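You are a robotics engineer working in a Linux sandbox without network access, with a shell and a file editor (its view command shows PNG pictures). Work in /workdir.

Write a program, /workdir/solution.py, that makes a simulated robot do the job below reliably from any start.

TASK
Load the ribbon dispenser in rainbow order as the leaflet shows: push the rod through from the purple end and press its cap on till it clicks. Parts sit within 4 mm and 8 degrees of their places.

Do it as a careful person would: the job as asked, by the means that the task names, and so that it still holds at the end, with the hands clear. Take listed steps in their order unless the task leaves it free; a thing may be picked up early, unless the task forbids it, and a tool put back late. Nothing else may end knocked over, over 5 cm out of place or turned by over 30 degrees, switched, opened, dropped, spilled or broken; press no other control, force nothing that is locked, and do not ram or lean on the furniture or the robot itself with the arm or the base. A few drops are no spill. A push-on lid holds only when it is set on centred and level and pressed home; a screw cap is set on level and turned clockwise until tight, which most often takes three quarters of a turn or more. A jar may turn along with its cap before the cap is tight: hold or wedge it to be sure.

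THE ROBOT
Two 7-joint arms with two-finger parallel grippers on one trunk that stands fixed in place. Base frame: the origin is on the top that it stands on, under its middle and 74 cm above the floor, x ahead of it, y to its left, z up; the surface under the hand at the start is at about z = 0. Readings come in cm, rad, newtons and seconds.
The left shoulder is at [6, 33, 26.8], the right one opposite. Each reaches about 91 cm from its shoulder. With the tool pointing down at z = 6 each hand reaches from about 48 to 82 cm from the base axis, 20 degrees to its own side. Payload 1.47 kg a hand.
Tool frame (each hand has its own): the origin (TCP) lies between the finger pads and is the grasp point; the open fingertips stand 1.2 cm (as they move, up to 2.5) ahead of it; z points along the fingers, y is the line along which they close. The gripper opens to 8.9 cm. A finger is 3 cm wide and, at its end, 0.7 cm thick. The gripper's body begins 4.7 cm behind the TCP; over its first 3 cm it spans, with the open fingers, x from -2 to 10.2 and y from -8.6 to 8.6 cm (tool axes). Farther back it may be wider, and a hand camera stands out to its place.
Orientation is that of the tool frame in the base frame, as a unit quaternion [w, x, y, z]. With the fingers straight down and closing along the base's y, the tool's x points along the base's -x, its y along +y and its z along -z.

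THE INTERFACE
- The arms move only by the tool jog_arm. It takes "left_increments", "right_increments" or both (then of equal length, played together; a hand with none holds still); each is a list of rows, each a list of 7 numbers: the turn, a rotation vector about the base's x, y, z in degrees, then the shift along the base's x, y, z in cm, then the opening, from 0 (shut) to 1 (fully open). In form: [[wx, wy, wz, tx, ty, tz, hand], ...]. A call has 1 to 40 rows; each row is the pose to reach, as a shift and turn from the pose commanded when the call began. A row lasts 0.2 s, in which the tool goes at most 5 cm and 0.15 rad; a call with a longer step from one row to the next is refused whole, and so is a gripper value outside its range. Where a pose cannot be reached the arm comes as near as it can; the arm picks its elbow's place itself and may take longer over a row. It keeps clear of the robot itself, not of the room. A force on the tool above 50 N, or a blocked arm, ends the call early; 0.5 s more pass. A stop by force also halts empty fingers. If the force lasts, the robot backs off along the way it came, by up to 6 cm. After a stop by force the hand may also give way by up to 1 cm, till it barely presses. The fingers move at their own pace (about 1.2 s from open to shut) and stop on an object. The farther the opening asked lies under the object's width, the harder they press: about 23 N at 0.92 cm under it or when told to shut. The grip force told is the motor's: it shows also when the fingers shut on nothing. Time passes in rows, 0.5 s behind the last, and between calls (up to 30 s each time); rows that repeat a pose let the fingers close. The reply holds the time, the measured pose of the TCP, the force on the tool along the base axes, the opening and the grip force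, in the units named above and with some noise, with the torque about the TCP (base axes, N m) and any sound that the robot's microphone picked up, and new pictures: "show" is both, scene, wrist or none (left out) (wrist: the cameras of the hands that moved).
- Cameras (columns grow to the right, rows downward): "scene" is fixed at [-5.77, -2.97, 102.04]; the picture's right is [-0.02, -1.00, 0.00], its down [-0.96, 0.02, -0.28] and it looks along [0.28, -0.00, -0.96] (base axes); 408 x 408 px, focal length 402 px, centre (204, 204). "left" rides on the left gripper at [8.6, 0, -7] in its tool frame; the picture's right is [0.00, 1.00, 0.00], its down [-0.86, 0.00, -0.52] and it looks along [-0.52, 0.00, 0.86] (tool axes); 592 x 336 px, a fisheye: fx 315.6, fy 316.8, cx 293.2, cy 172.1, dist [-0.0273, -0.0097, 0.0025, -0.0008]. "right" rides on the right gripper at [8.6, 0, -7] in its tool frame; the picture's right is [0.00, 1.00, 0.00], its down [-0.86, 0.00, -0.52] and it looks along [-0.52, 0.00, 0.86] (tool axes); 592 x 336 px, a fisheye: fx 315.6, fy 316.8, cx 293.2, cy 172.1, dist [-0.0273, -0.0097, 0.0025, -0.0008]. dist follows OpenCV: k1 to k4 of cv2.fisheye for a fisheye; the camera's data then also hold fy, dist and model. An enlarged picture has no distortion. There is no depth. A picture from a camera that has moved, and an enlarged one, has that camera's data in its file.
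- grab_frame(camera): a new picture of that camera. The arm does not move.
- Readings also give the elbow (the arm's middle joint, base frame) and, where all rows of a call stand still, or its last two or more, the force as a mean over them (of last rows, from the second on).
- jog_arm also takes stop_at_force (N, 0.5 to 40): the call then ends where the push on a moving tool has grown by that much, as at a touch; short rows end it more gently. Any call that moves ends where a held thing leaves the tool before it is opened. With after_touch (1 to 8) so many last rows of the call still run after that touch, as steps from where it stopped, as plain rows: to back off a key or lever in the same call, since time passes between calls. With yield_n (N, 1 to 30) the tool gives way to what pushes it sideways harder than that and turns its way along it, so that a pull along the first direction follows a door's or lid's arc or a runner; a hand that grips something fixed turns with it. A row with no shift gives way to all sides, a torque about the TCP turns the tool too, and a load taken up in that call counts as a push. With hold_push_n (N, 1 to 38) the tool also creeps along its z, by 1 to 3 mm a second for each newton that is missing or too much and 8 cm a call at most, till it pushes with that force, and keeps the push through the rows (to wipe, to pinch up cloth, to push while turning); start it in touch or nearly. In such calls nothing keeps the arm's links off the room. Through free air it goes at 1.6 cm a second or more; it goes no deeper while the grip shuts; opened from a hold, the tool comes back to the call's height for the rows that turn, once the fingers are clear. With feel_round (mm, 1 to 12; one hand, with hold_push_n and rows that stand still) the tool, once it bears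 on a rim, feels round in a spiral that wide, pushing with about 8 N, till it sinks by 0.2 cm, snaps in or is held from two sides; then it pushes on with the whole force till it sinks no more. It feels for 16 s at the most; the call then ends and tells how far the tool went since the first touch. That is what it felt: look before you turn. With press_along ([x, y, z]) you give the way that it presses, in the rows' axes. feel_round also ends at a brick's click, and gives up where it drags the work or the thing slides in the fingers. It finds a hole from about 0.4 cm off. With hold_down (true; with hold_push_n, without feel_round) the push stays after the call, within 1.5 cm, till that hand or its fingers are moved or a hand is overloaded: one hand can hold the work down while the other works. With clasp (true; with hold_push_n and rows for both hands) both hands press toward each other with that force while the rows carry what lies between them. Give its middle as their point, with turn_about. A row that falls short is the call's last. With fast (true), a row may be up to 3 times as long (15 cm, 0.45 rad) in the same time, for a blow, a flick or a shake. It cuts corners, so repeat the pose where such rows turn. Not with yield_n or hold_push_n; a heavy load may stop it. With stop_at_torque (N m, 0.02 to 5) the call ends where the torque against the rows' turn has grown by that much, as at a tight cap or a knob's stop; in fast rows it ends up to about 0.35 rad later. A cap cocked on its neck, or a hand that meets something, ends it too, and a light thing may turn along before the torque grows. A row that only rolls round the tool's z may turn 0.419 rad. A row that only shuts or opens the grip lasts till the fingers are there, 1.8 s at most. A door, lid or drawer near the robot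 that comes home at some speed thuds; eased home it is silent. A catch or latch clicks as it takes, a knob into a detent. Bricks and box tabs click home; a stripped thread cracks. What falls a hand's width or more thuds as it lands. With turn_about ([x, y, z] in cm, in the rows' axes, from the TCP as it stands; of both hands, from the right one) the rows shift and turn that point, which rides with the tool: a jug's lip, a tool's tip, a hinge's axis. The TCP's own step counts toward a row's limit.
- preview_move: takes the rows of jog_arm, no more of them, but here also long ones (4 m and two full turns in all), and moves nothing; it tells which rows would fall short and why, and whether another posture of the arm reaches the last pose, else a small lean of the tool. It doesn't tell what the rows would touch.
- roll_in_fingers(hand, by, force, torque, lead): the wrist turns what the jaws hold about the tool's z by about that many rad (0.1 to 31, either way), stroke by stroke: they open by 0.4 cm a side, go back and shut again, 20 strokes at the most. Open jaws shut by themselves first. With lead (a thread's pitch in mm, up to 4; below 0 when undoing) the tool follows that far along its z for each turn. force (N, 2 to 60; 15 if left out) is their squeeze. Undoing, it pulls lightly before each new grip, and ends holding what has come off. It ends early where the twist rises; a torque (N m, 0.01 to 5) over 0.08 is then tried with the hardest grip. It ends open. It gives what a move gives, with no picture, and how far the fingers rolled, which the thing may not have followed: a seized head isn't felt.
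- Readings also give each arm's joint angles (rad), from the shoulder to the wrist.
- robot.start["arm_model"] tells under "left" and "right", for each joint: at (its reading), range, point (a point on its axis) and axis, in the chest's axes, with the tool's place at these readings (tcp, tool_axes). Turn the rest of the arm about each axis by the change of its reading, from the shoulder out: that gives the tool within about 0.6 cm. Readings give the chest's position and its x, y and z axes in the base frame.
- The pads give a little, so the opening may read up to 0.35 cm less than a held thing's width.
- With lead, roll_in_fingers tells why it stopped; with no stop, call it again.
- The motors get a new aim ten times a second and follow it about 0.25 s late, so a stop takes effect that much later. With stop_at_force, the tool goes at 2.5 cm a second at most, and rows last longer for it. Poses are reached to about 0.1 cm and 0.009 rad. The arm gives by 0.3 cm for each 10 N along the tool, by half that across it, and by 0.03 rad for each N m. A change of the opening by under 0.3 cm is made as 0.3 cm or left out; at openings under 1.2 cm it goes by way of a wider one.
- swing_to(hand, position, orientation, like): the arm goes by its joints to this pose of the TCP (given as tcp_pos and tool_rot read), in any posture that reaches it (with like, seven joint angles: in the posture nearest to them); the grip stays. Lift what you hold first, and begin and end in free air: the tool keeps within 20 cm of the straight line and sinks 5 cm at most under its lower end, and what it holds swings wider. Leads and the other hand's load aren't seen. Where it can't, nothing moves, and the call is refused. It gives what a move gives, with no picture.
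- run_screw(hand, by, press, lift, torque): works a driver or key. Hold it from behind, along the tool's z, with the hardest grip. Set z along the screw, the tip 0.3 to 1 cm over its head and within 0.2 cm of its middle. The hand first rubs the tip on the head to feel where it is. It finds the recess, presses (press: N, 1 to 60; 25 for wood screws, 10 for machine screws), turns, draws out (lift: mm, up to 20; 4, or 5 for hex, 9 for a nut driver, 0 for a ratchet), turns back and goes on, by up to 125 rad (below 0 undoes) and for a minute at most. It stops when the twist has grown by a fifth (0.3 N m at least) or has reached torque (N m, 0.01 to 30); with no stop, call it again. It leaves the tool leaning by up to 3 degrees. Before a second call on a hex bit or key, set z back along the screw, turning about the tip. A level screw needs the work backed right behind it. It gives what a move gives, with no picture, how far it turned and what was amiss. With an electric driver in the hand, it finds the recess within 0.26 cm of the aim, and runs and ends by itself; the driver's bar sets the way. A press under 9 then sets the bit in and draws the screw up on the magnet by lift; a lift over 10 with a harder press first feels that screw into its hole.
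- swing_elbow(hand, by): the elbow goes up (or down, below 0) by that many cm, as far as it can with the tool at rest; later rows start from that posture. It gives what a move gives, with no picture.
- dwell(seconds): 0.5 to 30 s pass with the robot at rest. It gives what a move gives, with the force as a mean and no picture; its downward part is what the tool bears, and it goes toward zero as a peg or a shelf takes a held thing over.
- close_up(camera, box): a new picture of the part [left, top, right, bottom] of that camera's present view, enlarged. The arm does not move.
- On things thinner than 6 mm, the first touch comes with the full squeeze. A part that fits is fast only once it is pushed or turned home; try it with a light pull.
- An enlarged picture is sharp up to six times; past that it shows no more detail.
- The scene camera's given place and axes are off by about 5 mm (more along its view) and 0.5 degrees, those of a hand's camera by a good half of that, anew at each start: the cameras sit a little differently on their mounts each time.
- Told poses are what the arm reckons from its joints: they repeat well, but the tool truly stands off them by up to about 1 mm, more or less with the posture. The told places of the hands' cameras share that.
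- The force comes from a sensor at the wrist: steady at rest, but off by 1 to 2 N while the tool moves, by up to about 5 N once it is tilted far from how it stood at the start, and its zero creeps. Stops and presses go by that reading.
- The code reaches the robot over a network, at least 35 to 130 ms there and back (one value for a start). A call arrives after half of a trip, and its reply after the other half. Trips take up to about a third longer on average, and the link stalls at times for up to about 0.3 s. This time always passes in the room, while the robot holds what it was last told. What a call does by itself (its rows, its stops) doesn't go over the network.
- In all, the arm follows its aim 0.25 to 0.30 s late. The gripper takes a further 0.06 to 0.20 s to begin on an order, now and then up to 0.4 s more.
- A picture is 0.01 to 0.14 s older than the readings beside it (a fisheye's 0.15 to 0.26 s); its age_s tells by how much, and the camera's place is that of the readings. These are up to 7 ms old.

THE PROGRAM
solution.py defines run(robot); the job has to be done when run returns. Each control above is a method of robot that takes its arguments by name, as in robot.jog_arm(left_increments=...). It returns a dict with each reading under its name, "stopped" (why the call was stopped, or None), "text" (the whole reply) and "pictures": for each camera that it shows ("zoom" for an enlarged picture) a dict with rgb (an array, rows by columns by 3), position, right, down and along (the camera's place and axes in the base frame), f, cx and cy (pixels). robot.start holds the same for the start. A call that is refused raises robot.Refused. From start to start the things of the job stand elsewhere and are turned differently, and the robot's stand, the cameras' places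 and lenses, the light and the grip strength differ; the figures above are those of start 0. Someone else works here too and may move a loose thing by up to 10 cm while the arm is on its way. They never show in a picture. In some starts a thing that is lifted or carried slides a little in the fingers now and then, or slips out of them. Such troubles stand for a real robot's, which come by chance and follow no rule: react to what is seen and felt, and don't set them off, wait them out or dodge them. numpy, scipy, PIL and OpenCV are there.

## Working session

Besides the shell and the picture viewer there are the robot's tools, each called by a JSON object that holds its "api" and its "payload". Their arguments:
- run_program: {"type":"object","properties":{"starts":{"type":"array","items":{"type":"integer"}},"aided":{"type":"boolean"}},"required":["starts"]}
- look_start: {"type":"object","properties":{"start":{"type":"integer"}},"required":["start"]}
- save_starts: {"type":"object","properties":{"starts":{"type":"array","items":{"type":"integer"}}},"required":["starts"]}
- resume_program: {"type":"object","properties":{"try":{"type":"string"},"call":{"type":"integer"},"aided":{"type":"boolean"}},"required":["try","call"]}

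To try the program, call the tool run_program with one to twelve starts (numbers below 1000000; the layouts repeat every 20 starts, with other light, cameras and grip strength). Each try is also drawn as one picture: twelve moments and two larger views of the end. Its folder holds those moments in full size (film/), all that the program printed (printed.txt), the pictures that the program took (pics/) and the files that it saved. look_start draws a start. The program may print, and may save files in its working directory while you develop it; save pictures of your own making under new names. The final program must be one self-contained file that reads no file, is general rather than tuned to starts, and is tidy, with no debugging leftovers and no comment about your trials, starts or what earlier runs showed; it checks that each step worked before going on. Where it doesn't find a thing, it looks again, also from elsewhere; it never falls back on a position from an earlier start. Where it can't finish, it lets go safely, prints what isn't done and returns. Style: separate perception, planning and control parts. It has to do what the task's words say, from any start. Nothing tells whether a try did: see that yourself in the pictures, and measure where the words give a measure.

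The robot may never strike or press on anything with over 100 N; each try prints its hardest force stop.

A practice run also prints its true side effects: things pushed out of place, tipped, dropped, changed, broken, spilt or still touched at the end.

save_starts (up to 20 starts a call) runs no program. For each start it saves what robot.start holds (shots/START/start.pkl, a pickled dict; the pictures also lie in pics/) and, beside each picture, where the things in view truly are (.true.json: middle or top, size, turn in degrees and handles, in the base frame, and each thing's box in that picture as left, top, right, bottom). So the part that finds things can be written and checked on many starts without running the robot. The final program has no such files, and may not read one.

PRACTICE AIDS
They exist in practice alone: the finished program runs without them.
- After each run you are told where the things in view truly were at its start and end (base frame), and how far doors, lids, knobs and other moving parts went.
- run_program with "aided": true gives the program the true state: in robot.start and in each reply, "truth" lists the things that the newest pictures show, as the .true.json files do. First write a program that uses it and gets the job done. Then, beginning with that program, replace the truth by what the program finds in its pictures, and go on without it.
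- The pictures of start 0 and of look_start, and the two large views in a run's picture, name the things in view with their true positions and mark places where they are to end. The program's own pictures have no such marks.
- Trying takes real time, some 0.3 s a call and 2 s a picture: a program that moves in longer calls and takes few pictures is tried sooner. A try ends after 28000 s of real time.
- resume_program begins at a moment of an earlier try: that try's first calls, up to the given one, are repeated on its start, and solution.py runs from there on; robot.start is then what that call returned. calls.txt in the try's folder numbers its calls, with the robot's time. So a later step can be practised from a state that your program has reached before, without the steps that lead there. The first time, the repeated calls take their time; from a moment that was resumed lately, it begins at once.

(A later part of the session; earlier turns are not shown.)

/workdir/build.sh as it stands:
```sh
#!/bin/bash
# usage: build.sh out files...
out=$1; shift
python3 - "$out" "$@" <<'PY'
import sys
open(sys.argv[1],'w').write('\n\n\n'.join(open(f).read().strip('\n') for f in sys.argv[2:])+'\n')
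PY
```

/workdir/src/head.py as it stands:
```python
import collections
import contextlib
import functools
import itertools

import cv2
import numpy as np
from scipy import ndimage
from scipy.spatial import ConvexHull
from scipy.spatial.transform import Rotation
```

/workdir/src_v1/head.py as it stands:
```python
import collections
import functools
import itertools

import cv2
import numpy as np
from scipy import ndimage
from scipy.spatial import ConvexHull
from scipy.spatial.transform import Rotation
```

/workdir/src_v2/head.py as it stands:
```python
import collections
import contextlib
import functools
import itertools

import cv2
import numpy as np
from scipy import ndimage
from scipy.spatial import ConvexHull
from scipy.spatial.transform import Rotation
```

View /workdir/v/m.png

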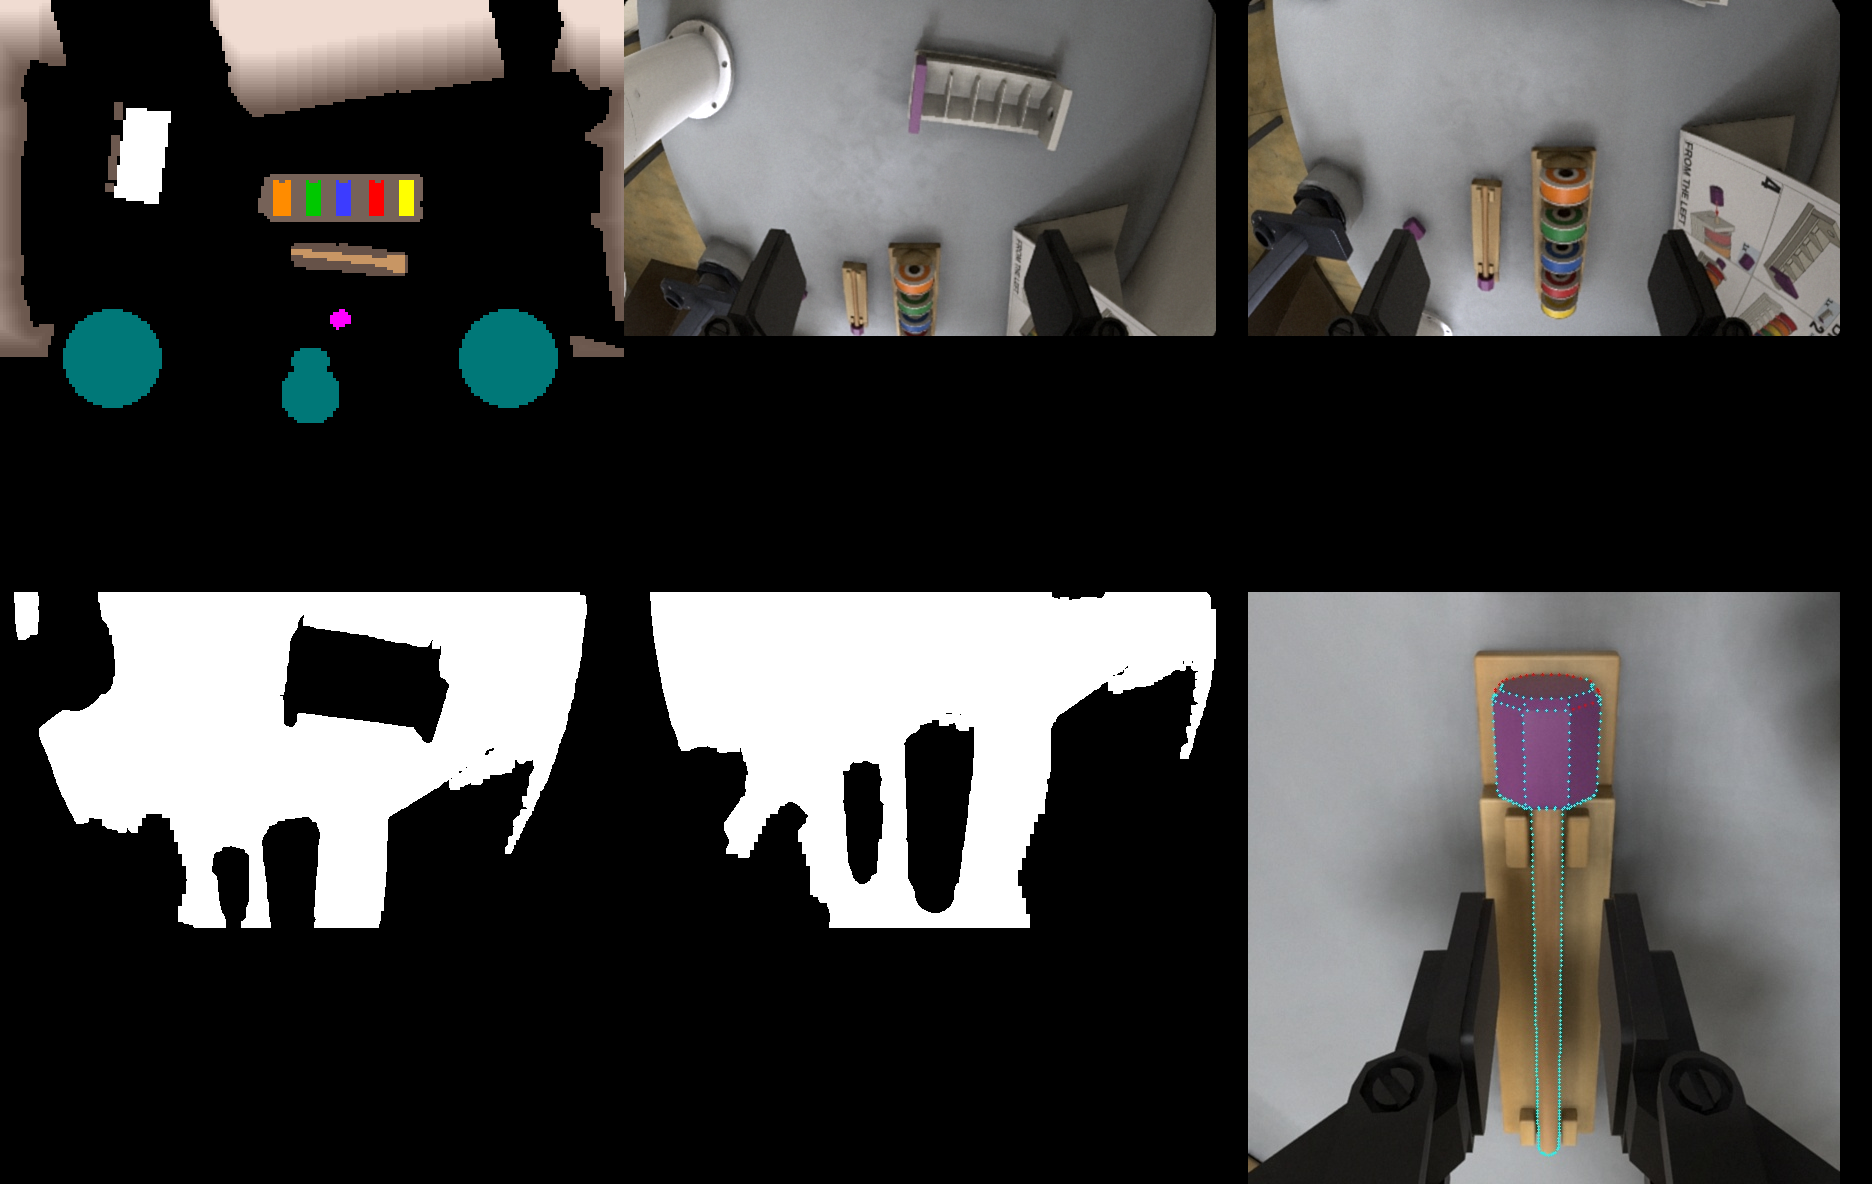

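```bash
cd /workdir; ls; wc -l src/*.py; cat mk.sh
```

```text
build.sh
c1.py
cal1.pkl
cal1.py
cal2.py
cal3.pkl
cal3.py
cal4.py
cal5.pkl
cal5.py
colstat.py
d1.py
d2.py
d3.py
dev.py
dimfit.py
ed.py
f1.py
f2.py
fits.py
k1.py
k2.py
lib0.py
m1.py
m2.py
m3.py
m4.py
mk.sh
mont.py
off.py
p1.py
p2.py
p3.py
p4.py
pall.sh
pics
pr.sh
q1.py
q2.py
q3.py
runs
shots
solution.py
src
src_v1
src_v2
start0
t_debug.py
t_survey.py
v
  136 src/a_geom.py
  104 src/b_models.py
  186 src/c_view.py
  262 src/d_find.py
   77 src/e_kin.py
  260 src/f_plan.py
  136 src/g_control.py
  446 src/h_task.py
   10 src/head.py
 1617 total
#!/bin/bash
cd /workdir && ./build.sh solution.py src/head.py src/?_*.py "$@" && python3 -m pyflakes solution.py 2>/dev/null; python3 -c "import ast;ast.parse(open('/workdir/solution.py').read())"
```

```bash
cd /workdir; cat src/head.py src/a_geom.py src/b_models.py src/c_view.py
```

```text
import collections
import contextlib
import functools
import itertools

import cv2
import numpy as np
from scipy import ndimage
from scipy.spatial import ConvexHull
from scipy.spatial.transform import Rotation
# ---------------------------------------------------------------- geometry

X, Y, Z = np.eye(3)


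def unit(v):
    return v / np.linalg.norm(v, axis=-1, keepdims=True)


def turn(vector):
    """The rotation matrix of a rotation vector in rad."""
    return cv2.Rodrigues(np.array(vector, float))[0]


def turn_vector(rotation):
    return Rotation.from_matrix(rotation).as_rotvec()


def wrap(angle):
    return (angle + np.pi) % (2 * np.pi) - np.pi


class Pose:
    """A place p (cm) and a rotation R, whose columns are the axes."""

    def __init__(self, p=(0, 0, 0), R=np.eye(3)):
        self.p, self.R = np.array(p, float), np.array(R, float)

    @staticmethod
    def level(p, yaw):
        return Pose(p, turn(Z * yaw))

    def __mul__(self, other):
        return Pose(self(other.p), self.R @ other.R)

    def __call__(self, points):
        return np.asarray(points, float) @ self.R.T + self.p

    def __repr__(self):
        return "[%.2f %.2f %.2f] heading %.1f slope %.1f" % (
            *self.p, np.degrees(self.yaw), np.degrees(np.arcsin(np.clip(self.axis[2], -1, 1))))

    @property
    def inverse(self):
        return Pose(-self.R.T @ self.p, self.R.T)

    @property
    def axis(self):
        return self.R[:, 0]

    @property
    def yaw(self):
        return np.arctan2(self.R[1, 0], self.R[0, 0])

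    @property
    def on_end(self):
        return abs(self.axis[2]) > 0.9

    @property
    def upright(self):
        """Rolled about its x so that its z points up as far as it can."""
        return self if self.on_end else self * Pose(R=turn(X * np.arctan2(-self.R[2, 1], self.R[2, 2])))

    def shifted(self, by):
        return Pose(self.p + by, self.R)

    def nudged(self, change):
        """Shifted by change[:3] and turned by change[3:], both in its own axes."""
        return self * Pose(change[:3], turn(change[3:]))

    def apart(self, other):
        """The distance (cm) and the angle (rad) to another pose."""
        return np.linalg.norm(self.p - other.p), np.linalg.norm(turn_vector(self.R.T @ other.R))


class Solid:
    """A convex body of one colour, with the edges that a picture can show."""

    def __init__(self, corners, colour=None, traced=True):
        self.corners, self.colour, self.traced = np.array(corners, float), colour, traced
        hull = ConvexHull(self.corners)
        self.planes, face = np.unique(hull.equations.round(5) + 0.0, axis=0, return_inverse=True)
        face = face.ravel()
        edges = [(*np.delete(triangle, k), face[i], face[j])
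                 for i, triangle in enumerate(hull.simplices) for k, j in enumerate(hull.neighbors[i])
                 if i < j and hull.equations[i, :3] @ hull.equations[j, :3] < 0.9999]
        self.edges = np.array(edges)


def box(x, y, z, colour=None, traced=True):
    return Solid([(a, b, c) for a in x for b in y for c in z], colour, traced)


def lathe(profile, sides, colour=None, traced=True):
    """A prism about the x axis, flat on top; the profile lists (x, distance of the flats)."""
    angles = (np.arange(sides) + 0.5) * 2 * np.pi / sides
    corner = 1 / np.cos(np.pi / sides) if sides < 12 else 1
    return Solid([(x, r * corner * np.sin(a), r * corner * np.cos(a)) for x, r in profile for a in angles],
                 colour, traced)


class Shape:
    """A group of solids, which may shift against each other by play, with sample points along their edges."""

    def __init__(self, solids, spacing=0.3, play=0.03):
        self.solids, self.play = solids, play
        self.corners = np.concatenate([s.corners for s in solids])
        self.middle = (self.corners.min(axis=0) + self.corners.max(axis=0)) / 2
        self.radius = np.linalg.norm(self.corners - self.middle, axis=1).max()
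        samples = []
        for solid in (s for s in solids if s.traced):
            for a, b, one, other in solid.edges:
                start, line = solid.corners[a], solid.corners[b] - solid.corners[a]
                count = max(1, round(np.linalg.norm(line) / spacing))
                samples += [(start + line * (k + 0.5) / count, unit(line),
                             solid.planes[one, :3], solid.planes[other, :3]) for k in range(count)]
        self.points, self.tangents, self.normal_a, self.normal_b = np.reshape(samples, (-1, 4, 3)).swapaxes(0, 1)
        self.sharp = np.sum(self.normal_a * self.normal_b, axis=1) < 0.85


def cast(bodies, origin, rays):
    """Distance and colour of what each unit ray meets first among bodies, a list of (shape, pose)."""
    depth, colour = np.full(len(rays), np.inf), np.full(len(rays), "", object)
    for shape, pose in bodies:
        start, local = pose.inverse(origin), rays @ pose.R
        if np.linalg.norm(np.cross(local, shape.middle - start), axis=1).min(initial=np.inf) > shape.radius:
            continue
        for solid in shape.solids:
            slope = local @ solid.planes[:, :3].T
            slope[slope == 0] = 1e-12
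            reach = -(solid.planes[:, :3] @ start + solid.planes[:, 3]) / slope
            enter = np.where(slope < 0, reach, -np.inf).max(axis=1)
            leave = np.where(slope > 0, reach, np.inf).min(axis=1)
            hit = (enter > 0) & (enter < leave) & (enter < depth)
            depth[hit], colour[hit] = enter[hit], solid.colour or "plain"
    return depth, colour
# ---------------------------------------------------------------- the things and the robot, in cm
# Every part has its x along the rod's line: the cradle's toward its purple wall, the rod's from the
# middle of its knob toward its tip, and the cap's toward its hole.

RAINBOW = ("red", "orange", "yellow", "green", "blue")  # from the white wall to the purple one
SLOT_PITCH, AXLE_HEIGHT = 2.6, 4.2
WALL_INSIDE, WALL_OUTSIDE, WALL_WIDTH, TROUGH_WIDTH = 6.35, 7.25, 6.3, 6.0
SPOOL_RADIUS, SPOOL_HALF = 2.7, 1.05
KNOB_RADIUS, KNOB_HALF, SHAFT_RADIUS, ROD_REACH = 1.205, 1.3, 0.405, 17.15
FULL_GAP, FINGER_HALF = 8.9, 1.65
# The robot's own post with its bracket and the bases of its arms, as round columns: x, y, radius, height.
FIXTURES = ((-0.7, 0, 2.8, 40), (0, 0, 5, 10), (5.5, 0.9, 2.2, 10.3), (5.5, -0.9, 2.2, 10.3),
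            (6, 33, 8.2, 40), (6, -33, 8.2, 40))
HAND_CAMERA = Pose([8.6, 0, -7], np.column_stack([Y, unit(np.array([-0.8564, 0, -0.5164])),
                                                  unit(np.array([-0.5164, 0, 0.8564]))]))


def disc(x, radius, height=0.0, colour=None):
    """A circle drawn on a face that looks along x, away from the part's middle."""
    return Solid(lathe([(x - 0.005, radius), (x + 0.005, radius)], 20).corners + Z * height, colour)


def cradle_shape():
    solids = [box((-7.5, 7.5), (-3.6, 3.6), (0, 1.25), traced=False)]
    for side, colour in ((1, "purple"), (-1, None)):
        solids.append(box((side * WALL_INSIDE, side * WALL_OUTSIDE), (-WALL_WIDTH / 2, WALL_WIDTH / 2), (1.25, 5.8), colour))
        solids.append(Solid([(x, side * y, z) for x in (-WALL_OUTSIDE - 0.01, WALL_OUTSIDE + 0.01)
                             for y, z in ((3.0, 1.25), (3.0, 2.7), (2.5, 2.7), (0.5, 1.27))]))
        solids += [disc(x, 0.72 if x == max(side * WALL_INSIDE, side * WALL_OUTSIDE) else 0.46, AXLE_HEIGHT, colour)
                   for x in (side * WALL_INSIDE, side * WALL_OUTSIDE)]
    for k in (-1.5, -0.5, 0.5, 1.5):
        solids.append(Solid([(k * SLOT_PITCH + side * x, y, z) for side in (1, -1) for y in (-2.2, 2.2)
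                             for x, z in ((0.155, 1.3), (0.155, 3.17), (0.055, 3.6))]))
    return Shape(solids)


def spool_shape(colour):
    solids = [lathe([(-0.93, 2.55), (0.93, 2.55)], 36, colour)]
    solids += [lathe([(side * 0.93, SPOOL_RADIUS), (side * SPOOL_HALF, SPOOL_RADIUS)], 36) for side in (1, -1)]
    for side in (1, -1):
        solids += [disc(side * SPOOL_HALF, 2.11, colour=colour), disc(side * (SPOOL_HALF + 0.01), 1.31),
                   disc(side * (SPOOL_HALF + 0.02), 0.8)]
    return Shape(solids)


KNOB = lathe([(-KNOB_HALF, 1.02), (-1.1, KNOB_RADIUS), (1.21, KNOB_RADIUS), (KNOB_HALF, 1.12)], 8, "purple")
SHAFT = lathe([(KNOB_HALF, SHAFT_RADIUS), (ROD_REACH - 0.35, SHAFT_RADIUS), (ROD_REACH, 0.17)], 24)
SHAPES = {"cradle": cradle_shape(), **{colour: spool_shape(colour) for colour in RAINBOW},
          "rod": Shape([KNOB, SHAFT], 0.2), "cap": Shape([KNOB, disc(KNOB_HALF, 0.64, colour="purple")], 0.15)}
# The ways in which a part can lie: the height of its origin, and how far its x dips.
LIES = {"cradle": [(0, 0)], "rod": [(2.0, 0), (1.25, 0.05)], "cap": [(KNOB_RADIUS, 0), (KNOB_HALF, -np.pi / 2)],
        **{colour: [(AXLE_HEIGHT, 0), (SPOOL_RADIUS, 0), (SPOOL_HALF, -np.pi / 2)] for colour in RAINBOW}}
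ABOVE_TABLE = {"rod": 1.55, **dict.fromkeys(RAINBOW, 3.45)}  # a part whose origin is higher lies on something

# How far rod and cap travel from where they first catch to where they belong.
TRAVEL = {"rod": ROD_REACH - KNOB_HALF, "cap": ROD_REACH - KNOB_HALF - 2 * WALL_OUTSIDE}
END_FOR_END = Pose.level([0, 0, 0], np.pi)


def home(name):
    """Where a part belongs, in the cradle's frame."""
    if name in RAINBOW:
        return Pose([(RAINBOW.index(name) - 2) * SLOT_PITCH, 0, AXLE_HEIGHT])
    side = 1 if name == "rod" else -1
    return Pose.level([side * (WALL_OUTSIDE + KNOB_HALF), 0, AXLE_HEIGHT], np.pi * (name == "rod"))


@functools.cache
def loaded_cradle(seated):
    """The cradle with these parts in it."""
    parts = [Solid(home(name)(solid.corners), solid.colour) for name in seated for solid in SHAPES[name].solids[:3]]
    return Shape(SHAPES["cradle"].solids + parts, play=0.1) if parts else SHAPES["cradle"]


def fingertip(gap):
    """How far the fingertips stand ahead of the TCP; they swing on links."""
    return float(np.interp(gap, (0, 0.8, 2.4, 3.5, 5.3, 6.5, 7.7, 8.9), (2.43, 2.5, 2.53, 2.47, 2.24, 2, 1.66, 1.2)))


@functools.cache
def hand_shape(gap):
    """The gripper with its camera and wrist, in the tool's frame."""
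    tip, inner = fingertip(gap), gap / 2
    knuckle, behind = np.interp(gap, (0, 2.4, 5.3, 8.9), (5.6, 6.5, 7.6, 8.8)), np.interp(gap, (2.4, 8.9), (4.2, 6.4))
    boxes = [((-2.2, 2.2), (-5.4, 5.4), (-4.2, -7.5)), ((-5.6, 4), (-5.4, 5.4), (-7.5, -13)),
             ((7, 11.2), (-2.2, 2.2), (-6.4, -12)), ((-4.5, 4.5), (-4.5, 4.5), (-13, -30))]
    solids = [box(*sides, "hand") for sides in boxes]
    for side in (1, -1):
        link = [(inner + 0.6, tip - 2), (inner + 1.5, tip - 2), (inner - 0.3, tip - 5), (knuckle, -behind),
                (knuckle, -behind - 2), (0, -7)]
        solids += [box((-FINGER_HALF, FINGER_HALF), (side * (inner - 0.05), side * (inner + 0.7)), (tip, tip - 4.1), "hand"),
                   Solid([(x, side * y, z) for x in (-1.5, 1.5) for y, z in link], "hand")]
    return Shape(solids, 1.0)


def finger_outline():
    """The ends of the open fingers, exactly as their own camera sees them."""
    solids = []
    for side in (1, -1):
        for width, tip, inner, outer in ((1.41, 1.09, 4.44, 4.64), (1.65, 1.05, 4.64, 5.12)):
            solids.append(Solid([(sign * x, side * y, z) for sign in (1, -1) for y in (inner, outer)
                                 for x, z in ((width - 0.17, tip), (width, tip - 0.17), (width, -2))], "black"))
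        solids.append(box((-1.7, 1.7), (side * 4.8, side * 6), (-0.5, -4), "hand", False))
    return Shape(solids, 0.08, 0)
# ---------------------------------------------------------------- perception: pictures and edge fitting

# Middle of the hue (degrees), its half width, and the least saturation.
PAINTS = {"red": (0, 13, 0.45), "orange": (23.5, 6.5, 0.62), "yellow": (49, 8, 0.55), "green": (125, 35, 0.28),
          "blue": (219, 20, 0.36), "purple": (308, 34, 0.24), "wood": (34, 7, 0.36)}


class View:
    """One picture with its camera. Pixel centres lie at whole numbers."""

    def __init__(self, picture, mount, hands=()):
        self.rgb, self.hands = picture["rgb"].astype(np.float32) * mount.balance, list(hands)
        axes = np.column_stack([picture["right"], picture["down"], picture["along"]])
        self.told = Pose(picture["position"], Rotation.from_matrix(axes).as_matrix())
        self.mount = mount
        self.focal = np.array([picture["f"], picture.get("fy", picture["f"])], float)
        self.centre = np.array([picture["cx"], picture["cy"]], float) - 0.5
        self.bend = picture["dist"] if picture.get("model") == "fisheye" else None
        self.size = np.array(self.rgb.shape[1::-1])
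        self.smooth = cv2.GaussianBlur(self.rgb, (0, 0), 0.7)
        self.hsv = cv2.cvtColor(self.smooth / 255, cv2.COLOR_RGB2HSV)
        self.paints = {}

    @property
    def pose(self):
        return self.told.nudged(self.mount.error)

    def bent(self, angle):
        return angle * np.polyval([*self.bend[::-1], 1], angle ** 2)

    def project(self, points, pose=None):
        local = (pose or self.pose).inverse(points)
        if self.bend is None:
            return self.centre + self.focal * local[..., :2] / np.maximum(local[..., 2:], 1e-3)
        side = np.linalg.norm(local[..., :2], axis=-1, keepdims=True) + 1e-9
        angle = np.minimum(np.arctan2(side, local[..., 2:]), 1.45)
        return self.centre + self.focal * local[..., :2] / side * self.bent(angle)

    def rays(self, pixels):
        flat = (np.asarray(pixels, float) - self.centre) / self.focal
        if self.bend is not None:
            bent = np.linalg.norm(flat, axis=-1, keepdims=True) + 1e-9
            angles = np.linspace(0, 1.45, 200)
            flat = flat / bent * np.tan(np.interp(bent, self.bent(angles), angles))
        return unit(np.concatenate([flat, np.ones_like(flat[..., :1])], axis=-1)) @ self.pose.R.T

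    def on_level(self, pixels, height):
        eye, rays = self.pose.p, self.rays(pixels)
        return eye + rays * (height - eye[2]) / np.minimum(rays[..., 2:], -1e-3)

    def holds(self, pixels, margin=0):
        return np.all((pixels >= margin) & (pixels <= self.size - 1 - margin), axis=-1)

    def clear(self):
        """1 where no hand is in the way, else 0."""
        coarse = np.stack(np.meshgrid(*(np.arange(0, n, 4) + 1.5 for n in self.size)), axis=-1)
        free = np.isinf(cast(self.hands, self.pose.p, self.rays(coarse.reshape(-1, 2)))[0]).reshape(coarse.shape[:2])
        free = cv2.erode(free.astype(np.float32), np.ones((3, 3)))
        return cv2.resize(free, tuple(self.size), interpolation=cv2.INTER_NEAREST)

    def shows(self, pixels):
        return self.holds(pixels) * sample(self.clear, pixels)

    def pixels_per_cm(self, point):
        return self.focal[0] / np.linalg.norm(point - self.pose.p)

    def paint(self, colour):
        """How surely each pixel has this colour, from 0 to 1."""
        if colour == "black":
            return np.clip(3 - 5 * self.hsv[..., 2] / np.median(self.hsv[..., 2]), 0, 1)
        if colour not in self.paints:
            middle, width, least = PAINTS[colour]
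            hue, saturation, value = np.moveaxis(self.hsv, 2, 0)
            off = np.abs((hue - middle + 180) % 360 - 180)
            self.paints[colour] = (np.clip((width - off) / (0.4 * width) + 0.5, 0, 1)
                                   * np.clip((saturation - least) / 0.12 + 0.5, 0, 1)
                                   * np.clip(value / 0.03 - 1, 0, 1)).astype(np.float32)
        return self.paints[colour]


class Mount:
    """How a camera sits off its told place: a shift (cm) and a turn (rad) in its own axes."""

    def __init__(self, shift, angle):
        self.error, self.balance = np.zeros(6), np.ones(3, np.float32)
        self.spread = np.array([shift] * 3 + [angle] * 3)


def sample(image, pixels):
    flat = pixels.reshape(-1, pixels.shape[-2], 2).astype(np.float32)
    values = cv2.remap(image, flat, None, cv2.INTER_LINEAR, borderMode=cv2.BORDER_REPLICATE)
    return values.reshape(pixels.shape[:-1] + image.shape[2:])


class Edges:
    """The edge points of a shape that one view should show, and where the picture has them."""

    def __init__(self, view, shape, pose, others, reach, painted_only):
        self.view, eye = view, view.pose.p
        self.tolerance = max(1.5, shape.play * view.pixels_per_cm(pose(shape.middle)))
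        to_eye = pose.inverse(eye) - shape.points
        faces_a, faces_b = (np.sum(n * to_eye, axis=1) > 0 for n in (shape.normal_a, shape.normal_b))
        pixels = view.project(pose(shape.points))
        index = np.flatnonzero(((faces_a != faces_b) | (shape.sharp & faces_a)) & view.holds(pixels, 3))
        bodies, lines = [(shape, pose), *others, *view.hands], pose(shape.points[index]) - eye
        index = index[cast(bodies, eye, unit(lines))[0] > np.linalg.norm(lines, axis=1) - 0.05]
        pixels = pixels[index]
        along = unit(view.project(pose(shape.points[index] + 0.01 * shape.tangents[index])) - pixels + 1e-9)
        across = along[:, ::-1] * [1, -1]
        before, behind = (cast(bodies, eye, view.rays(pixels + side * across))[1] for side in (-1.5, 1.5))
        own = {s.colour for s in shape.solids if s.colour not in (None, "hand")}
        painted = (before != behind) & np.array([a in own or b in own for a, b in zip(before, behind)], bool)
        keep = (painted | (not painted_only)) & (before != "hand") & (behind != "hand")
        self.index, self.points, self.painted = index[keep], shape.points[index[keep]], painted[keep]
        self.across, self.found, self.weight = across[keep], pixels[keep], np.zeros(keep.sum())
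        if keep.any():
            self.search(along[keep], before[keep], behind[keep], own, int(np.ceil(reach)))

    def search(self, along, before, behind, own, reach):
        steps = np.arange(-reach - 3, reach + 4)
        line = self.found[:, None] + steps[:, None] * self.across[:, None]
        rgb = np.mean([sample(self.view.smooth, line + k * along[:, None]) for k in (-1.5, 0, 1.5)], axis=0)
        rise = np.linalg.norm(rgb[:, 2:] - rgb[:, :-2], axis=2)
        merit = np.where(self.painted[:, None], 0, rise[:, 2:-2] / (rise[:, 2:-2] + 12))
        for colour in own:
            sign = self.painted * ((behind == colour).astype(float) - (before == colour))
            paint = sample(self.view.paint(colour), line)
            step = sign[:, None] * (paint[:, 6:] + paint[:, 5:-1] - paint[:, 1:-5] - paint[:, :-6]) / 2
            merit += np.clip(step - 0.15, 0, 1) * rise[:, 2:-2] / (rise[:, 2:-2] + 6)
        merit *= (rise[:, 2:-2] >= rise[:, 1:-3]) & (rise[:, 2:-2] >= rise[:, 3:-1]) & (rise[:, 2:-2] > 3)
        best = np.argmax(merit * np.exp(-0.7 * (steps[3:-3] / reach) ** 2), axis=1)
        rows = np.arange(len(best))
        low, peak, high = (rise[rows, best + k] for k in (1, 2, 3))
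        offset = steps[3:-3][best] + np.clip(0.5 * (high - low) / np.maximum(2 * peak - low - high, 1e-6), -1, 1)
        self.found = self.found + offset[:, None] * self.across
        self.weight = np.minimum(2 * merit[rows, best], 1)

    def misfit(self, pose, camera=None):
        """In pixels, across each edge."""
        return np.sum((self.view.project(pose(self.points), camera) - self.found) * self.across, axis=1)

    def support(self, pose):
        """The share of the edges found where they should be, or nan if the view shows too few."""
        good = self.weight * np.exp(-(self.misfit(pose) / self.tolerance) ** 2)
        if self.painted.sum() < 10:
            return good.mean() if len(good) > 80 else np.nan
        return np.sqrt(good.mean() * good[self.painted].mean())


def solve(misfit, weight, change, freedom, scale):
    """Improves the change of a pose so that misfit(change) gets small, outliers aside."""
    for _ in range(3):
        residual = misfit(change)
        trust = weight / (1 + (residual / scale) ** 2) ** 2 / np.maximum(scale, 1.5) ** 2
        slope = np.array([(misfit(change + 1e-4 * step) - residual) / 1e-4 for step in np.eye(6)])
        stiffness = np.asarray(freedom) ** -2.0
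        change = change - np.linalg.solve((slope * trust) @ slope.T + np.diag(stiffness),
                                          (slope * trust) @ residual + stiffness * change)
    return change


def fit(shape, pose, views, freedom, slack, others=()):
    """Moves a shape, which may be off by slack (cm), onto its edges in the views. freedom is the spread of its
    shifts and turns. Returns the pose and, for each view, the share of its edges that the picture bears out."""
    change, zooms = np.zeros(6), np.array([view.pixels_per_cm(pose(shape.middle)) for view in views])
    while True:
        reaches = np.maximum(slack * zooms, 2)
        edges = [Edges(view, shape, pose.nudged(change), others, reach, slack > 0.45)
                 for view, reach in zip(views, reaches)]
        scale = np.concatenate([np.full(len(e.weight), max(0.7, reach / 3)) for e, reach in zip(edges, reaches)])
        change = solve(lambda x: np.concatenate([e.misfit(pose.nudged(x)) for e in edges]),
                       np.concatenate([e.weight for e in edges]), change, freedom, scale)
        if reaches.max() <= 2.5 or slack < 1.5 * shape.play:
            return pose.nudged(change), np.array([e.support(pose.nudged(change)) for e in edges])
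        slack *= 0.55


def calibrate(view, tool):
    """Finds how a hand's camera sits on its mount from the open fingers in its picture."""
    shape, mount = finger_outline(), view.mount
    for reach in (16, 12, 8, 5, 3, 2):
        edges = Edges(view, shape, tool, (), reach, True)
        mount.error = solve(lambda x: edges.misfit(tool, view.told.nudged(x)), edges.weight, mount.error,
                            mount.spread, max(0.7, reach / 3))
    return edges.support(tool)
```

```bash
cd /workdir; cat src/d_find.py
```

```text
# ---------------------------------------------------------------- perception: finding the parts

CELL = 0.5
GRID = np.stack(np.meshgrid(np.arange(-8, 66, CELL), np.arange(-52, 52, CELL), [0], indexing="ij"), axis=-1)[:, :, 0]
# How freely a fit may shift and turn a part: in the table's axes, or in the tool's.
ON_TABLE = ((1, 1, 0.08), (0.003, 0.003, 0.2))
LOOSE = ((0.5, 0.5, 0.3), (0.02, 0.02, 0.2))
IN_HAND = ((0.5, 0.1, 0.4), (0.005, 0.15, 0.03))


def freedom_of(spreads, pose):
    """The same in the part's own axes."""
    return np.sqrt(np.square(spreads) @ np.square(pose.R)).ravel()


def colour_of(name):
    return name if name in RAINBOW else "purple"


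@functools.cache
def painted_part(name):
    """The solid that gives a part its colour."""
    return Shape([next(s for s in SHAPES[name].solids if s.colour == colour_of(name))])


def bodies(poses, but=None):
    return [(SHAPES[name], pose) for name, pose in poses.items() if name != but]


def cells(points):
    return (points - GRID[0, 0]) / CELL


def footprint(corners):
    outline = cv2.convexHull(cells(corners)[:, 1::-1].round().astype(np.int32))
    return cv2.fillConvexPoly(np.zeros(GRID.shape[:2], np.uint8), outline, 1) > 0


def around(name, pose):
    """The distance of each cell of the grid from a part's footprint."""
    return ndimage.distance_transform_edt(~footprint(pose(SHAPES[name].corners))) * CELL


def bare_pixels(view):
    """The smooth stretches of the picture that have the tint of the largest one, which is table."""
    soft = np.log(cv2.GaussianBlur(view.rgb, (0, 0), 1.2) + 12)
    tint = cv2.GaussianBlur(soft - soft.mean(axis=2, keepdims=True), (0, 0), 1.2)
    rough = np.hypot(*np.gradient(soft.mean(axis=2))) + 2 * np.linalg.norm(np.gradient(tint, axis=(0, 1)), axis=(0, 3))
    labels, count = ndimage.label(ndimage.binary_opening(rough < 0.025, np.ones((4, 4))) & (view.clear > 0))
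    sizes = np.bincount(labels.ravel())
    tints = np.column_stack([np.bincount(labels.ravel(), tint[..., k].ravel()) for k in range(3)]) / sizes[:, None]
    table = tints[1 + sizes[1:].argmax()]
    alike = (np.linalg.norm(tints - table, axis=1) < 0.02) & (sizes > 300) & (np.arange(count + 1) > 0)
    bare = alike[labels] & (np.linalg.norm(tint - table, axis=2) < 0.06)
    return cv2.dilate(bare.astype(np.float32), np.ones((5, 5)))


def bare_table(views):
    """The cells of the grid that some view shows as bare table."""
    places = [view.project(GRID) for view in views]
    return np.any([view.holds(at) & (sample(bare_pixels(view), at) > 0.5) for view, at in zip(views, places)], axis=0)


def rising(taken):
    """A likely bound on the height of unknown things: they rise steeply from their outline, and the large ones
    lean away from the robot and have sheer sides."""
    large = ndimage.maximum_filter(ndimage.minimum_filter(taken, 21), 31) & taken
    depth = np.array(list(itertools.accumulate(large, lambda run, row: (run + 1.0) * row)))
    depth = np.maximum(large * ndimage.maximum_filter1d(depth, 9, axis=1), ndimage.distance_transform_edt(taken))
    return np.maximum(1.8 * CELL * depth, 2.4)


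def clutter(views, bare, known, ceiling):
    """The height of whatever else stands on the table, as far as no ceiling is known for it."""
    seen, covered = False, False
    for view in views:
        mask = np.zeros(view.rgb.shape[:2], np.float32)
        for shape, pose in bodies(known):
            for solid in shape.solids:
                cv2.fillConvexPoly(mask, cv2.convexHull(view.project(pose(solid.corners)).round().astype(np.int32)), 1)
        pixels = view.project(GRID)
        shown, hidden = view.shows(pixels) > 0.5, sample(cv2.dilate(mask, np.ones((9, 9))), pixels) > 0.5
        seen, covered = seen | (shown & ~hidden), covered | (shown & hidden)
    near = np.any([np.linalg.norm(GRID - [x, y, 0], axis=-1) < radius + 2.5 for x, y, radius, _ in FIXTURES], axis=0)
    taken = ndimage.binary_opening(~bare & (seen | ~covered) & ~near & (GRID[..., 0] > 6), np.ones((3, 3)))
    return taken * np.where(np.isinf(ceiling), rising(taken & np.isinf(ceiling)), ceiling)


def spots(views, colour, height, region):
    """The places of a region on whose colour at this height the views agree, the surest first."""
    painted, seen = 0, 0.3
    for view in views:
        pixels = view.project(GRID + Z * height)
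        shown = view.shows(pixels)
        painted, seen = painted + shown * sample(view.paint(colour), pixels), seen + shown
    share = ndimage.gaussian_filter(painted / seen, 1)
    peaks = (share == ndimage.maximum_filter(share, 7)) & (share > 0.3) & region
    return GRID[peaks][np.argsort(-share[peaks])]


def likeness(name, shape, pose, views, others, shifts=np.zeros((1, 3))):
    """For each shift of the part, how well its colour as the model has it covers that in the views: 0 to 1."""
    part, common, joint = painted_part(name), 0, 30
    lattice = np.mgrid[-1:1:21j, -1:1:21j].reshape(2, -1).T
    for view in views:
        middle = view.project(pose(part.middle))
        pixels = middle + lattice * 1.2 * part.radius * view.pixels_per_cm(pose(part.middle))
        pixels = pixels[view.shows(pixels) > 0.5]
        depth, colour = cast([(shape, pose)], view.pose.p, view.rays(pixels))
        nearest, its_colour = cast(others, view.pose.p, view.rays(pixels))
        telling = np.where(np.isinf(depth), its_colour != colour_of(name), depth < nearest)
        if telling.any():
            meant = colour[telling] == colour_of(name)
            moved = pixels[telling] + (view.project(pose(part.middle) + shifts) - middle)[:, None]
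            paint = sample(view.paint(colour_of(name)), moved)
            common, joint = common + paint @ meant, joint + meant.sum() + paint @ ~meant
    return common / joint + np.zeros(len(shifts))


def guesses(name, shape, views, others, region):
    """Rough poses of a part with their likeness, for each way in which it can lie."""
    part, shifts = painted_part(name), np.mgrid[-1.2:1.2:7j, -1.2:1.2:7j, 0:1].reshape(3, -1).T
    for height, dip in LIES[name]:
        lie = Pose(Z * height, turn(Y * dip))
        for place in spots(views, colour_of(name), lie(part.corners)[:, 2].max() - 0.2, region)[:6 if name == "cradle" else 3]:
            ranked = []
            for yaw in np.radians(np.arange(0, 180, 15) if abs(dip) < 1 else [0]):
                pose = Pose.level(place, yaw) * lie.shifted(-lie(part.middle) * [1, 1, 0])
                scores = likeness(name, shape, pose, views, others, shifts)
                ranked.append((scores.max(), pose.shifted(shifts[scores.argmax()])))
            score, pose = max(ranked, key=lambda pair: pair[0])
            yield score, pose
            if name == "cradle":
                yield score, pose * Pose.level(2 * part.middle * [1, 1, 0], np.pi)


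def along_wood(views, pose):
    """The rod turned about its knob to where the most wood shows along its shaft, and the share of wood."""
    yaws, reach = np.radians(np.arange(0, 360, 1.5)), np.linspace(2, ROD_REACH - 0.5, 20)[:, None]
    points = pose.p + np.column_stack([np.cos(yaws), np.sin(yaws), np.full(len(yaws), pose.axis[2])])[:, None] * reach
    wood, seen = 0, 2
    for view in views:
        pixels = view.project(points)
        shown = view.shows(pixels)
        wood, seen = wood + np.sum(shown * sample(view.paint("wood"), pixels), axis=1), seen + shown.sum(axis=1)
    best = np.argmax(ndimage.gaussian_filter1d(wood / seen, 2, mode="wrap"))
    return Pose(pose.p, turn(Z * (yaws[best] - pose.yaw)) @ pose.R), (wood / seen)[best]


def end_contrast(view, cap):
    """Which end of the cap faces the view (1, -1, or 0 for neither), and how even that face looks, from 0 to 1."""
    ring = np.array([[0, r * np.sin(a), r * np.cos(a)] for r in (0.15, 0.35, 0.55, 0.75) for a in np.arange(12) * np.pi / 6])
    for end in (1, -1):
        face = X * end * KNOB_HALF
        if end * cap.axis @ unit(view.pose.p - cap(face)) > 0.2:
            light = cv2.GaussianBlur(view.hsv[..., 2], (0, 0), 0.04 * view.pixels_per_cm(cap.p))
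            dark, bright = np.percentile(sample(light, view.project(cap(face + ring))), [10, 90])
            return end, dark / (bright + 1e-3)
    return 0, 1


def cap_is_backwards(views, cap):
    """Whether the views show the hole where the cap's back should be, and the other way round."""
    faces = [end_contrast(view, cap) for view in views if view.shows(view.project([cap.p]))[0] > 0.5]
    return sum(end * (evenness - 0.72) for end, evenness in faces) > 0


def find(name, shape, views, known, region, hints=()):
    """Looks for a part in a region of the table and at the poses hinted; known holds the other parts' poses.
    Returns its pose or None."""
    others, middle, results = bodies(known, name), painted_part(name).middle, []
    taken = [pose(painted_part(other).middle) for other, pose in known.items() if colour_of(other) == colour_of(name)]
    ranked = [(likeness(name, shape, pose, views, others)[0], pose, 1) for pose in hints]
    for score, pose in guesses(name, shape, views, others, region):
        if all(np.linalg.norm(pose(middle) - place) > 1.8 for place in taken):
            ranked.append((score, *(along_wood(views, pose) if name == "rod" else (pose, 1))))
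    ranked = sorted((entry for entry in ranked if entry[2] > 0.5), key=lambda entry: -entry[0] * entry[2])
    for score, pose, wood in ranked[:4]:
        near = [view for view in views if view.shows(view.project(pose([middle])))[0]]
        if near and score > max(0.2, 0.75 * ranked[0][0]):
            pose, support = fit(shape, pose, near, freedom_of(ON_TABLE if name == "cradle" else LOOSE, pose), 0.9, others)
            support = np.nansum(support) / (np.isfinite(support).sum() + 0.3)
            results.append((np.sqrt(support * likeness(name, shape, pose, near, others)[0]) * wood, pose))
    merit, pose = max(results, key=lambda pair: pair[0], default=(0, None))
    if merit <= 0.3:
        return None
    return (pose * END_FOR_END if name == "cap" and cap_is_backwards(views, pose) else pose).upright


def off_home(name, pose, cradle):
    """How far a part is from its place in the cradle, and how far its axis is off."""
    place = cradle * home(name)
    along = pose.axis @ place.axis
    return np.linalg.norm(pose.p - place.p), np.arccos(min(abs(along) if name != "rod" else along, 1))


def in_rainbow_order(views, cradle):
    """Whether the views show each spool's colour in its slot."""
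    poses = {"cradle": cradle, **{name: cradle * home(name) for name in RAINBOW}}
    return all(likeness(name, SHAPES[name], poses[name], views, bodies(poses, name))[0] > 0.3 for name in RAINBOW)


def way_to_go(name, pose, cradle):
    """How far the rod or the cap is short of its place if it has caught on the rod's line, else None."""
    local = (cradle * home(name)).inverse(pose.p)
    return -local[0] if np.hypot(*local[1:]) < 0.8 and -0.7 < -local[0] < TRAVEL[name] + 0.3 else None


class World:
    """What is known of the table: the poses of the loose parts, what sits in the cradle, and the height of all else."""

    def __init__(self):
        self.poses, self.seated, self.clutter = {}, (), np.zeros(GRID.shape[:2])
        self.ceiling = np.full(GRID.shape[:2], np.inf)

    @property
    def missing(self):
        return [name for name in SHAPES if name not in (*self.poses, *self.seated)]

    def shape(self, name):
        return loaded_cradle(self.seated) if name == "cradle" else SHAPES[name]

    def bodies(self, but=None):
        return [(self.shape(name), pose) for name, pose in self.poses.items() if name != but]

    def seat(self, name):
        self.poses.pop(name, None)
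        self.seated = tuple(other for other in SHAPES if other in (*self.seated, name))

    def unseat(self, name):
        self.seated = tuple(other for other in self.seated if other != name)
        self.poses[name] = self.poses["cradle"] * home(name)

    def caught(self, name):
        """Whether the rod or the cap hangs part of the way in."""
        return (name in TRAVEL and {name, "cradle"} <= self.poses.keys()
                and way_to_go(name, self.poses[name], self.poses["cradle"]) is not None)

    def on_a_rest(self, name):
        return name in self.poses and not self.caught(name) and self.poses[name].p[2] > ABOVE_TABLE.get(name, np.inf)

    def survey(self, views):
        """Finds all parts anew; earlier poses only serve as hints."""
        bare, found = bare_table(views), {}
        region = (ndimage.distance_transform_edt(~bare) * CELL < 5) & (GRID[..., 0] > 3)
        for name in SHAPES:
            hints = [self.poses[name]] if name in self.poses else []
            if "cradle" in found:
                hints += [found["cradle"] * home(name) * Pose(-X * short) for short in np.arange(TRAVEL.get(name, 1))]
            pose = find(name, self.shape(name), views, found, region, hints)
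            if pose is not None:
                found[name] = pose
        self.poses, self.seated = dict(found), ()
        for name in filter(self.caught, found):
            self.poses[name] = found["cradle"] * home(name) * Pose(-X * way_to_go(name, found[name], found["cradle"]))
        for name in found.keys() - {"cradle"} if "cradle" in found else ():
            if np.all(np.less(off_home(name, self.poses[name], found["cradle"]), (0.4 if name in TRAVEL else 0.6, 0.2))):
                self.seat(name)
        for name in filter(self.on_a_rest, found):
            self.ceiling[around(name, found[name]) < 3] = LIES[name][0][0] - 0.4
        unsupported = {name: pose for name, pose in found.items() if not self.on_a_rest(name)}
        self.clutter = clutter(views, bare, unsupported, self.ceiling)
```

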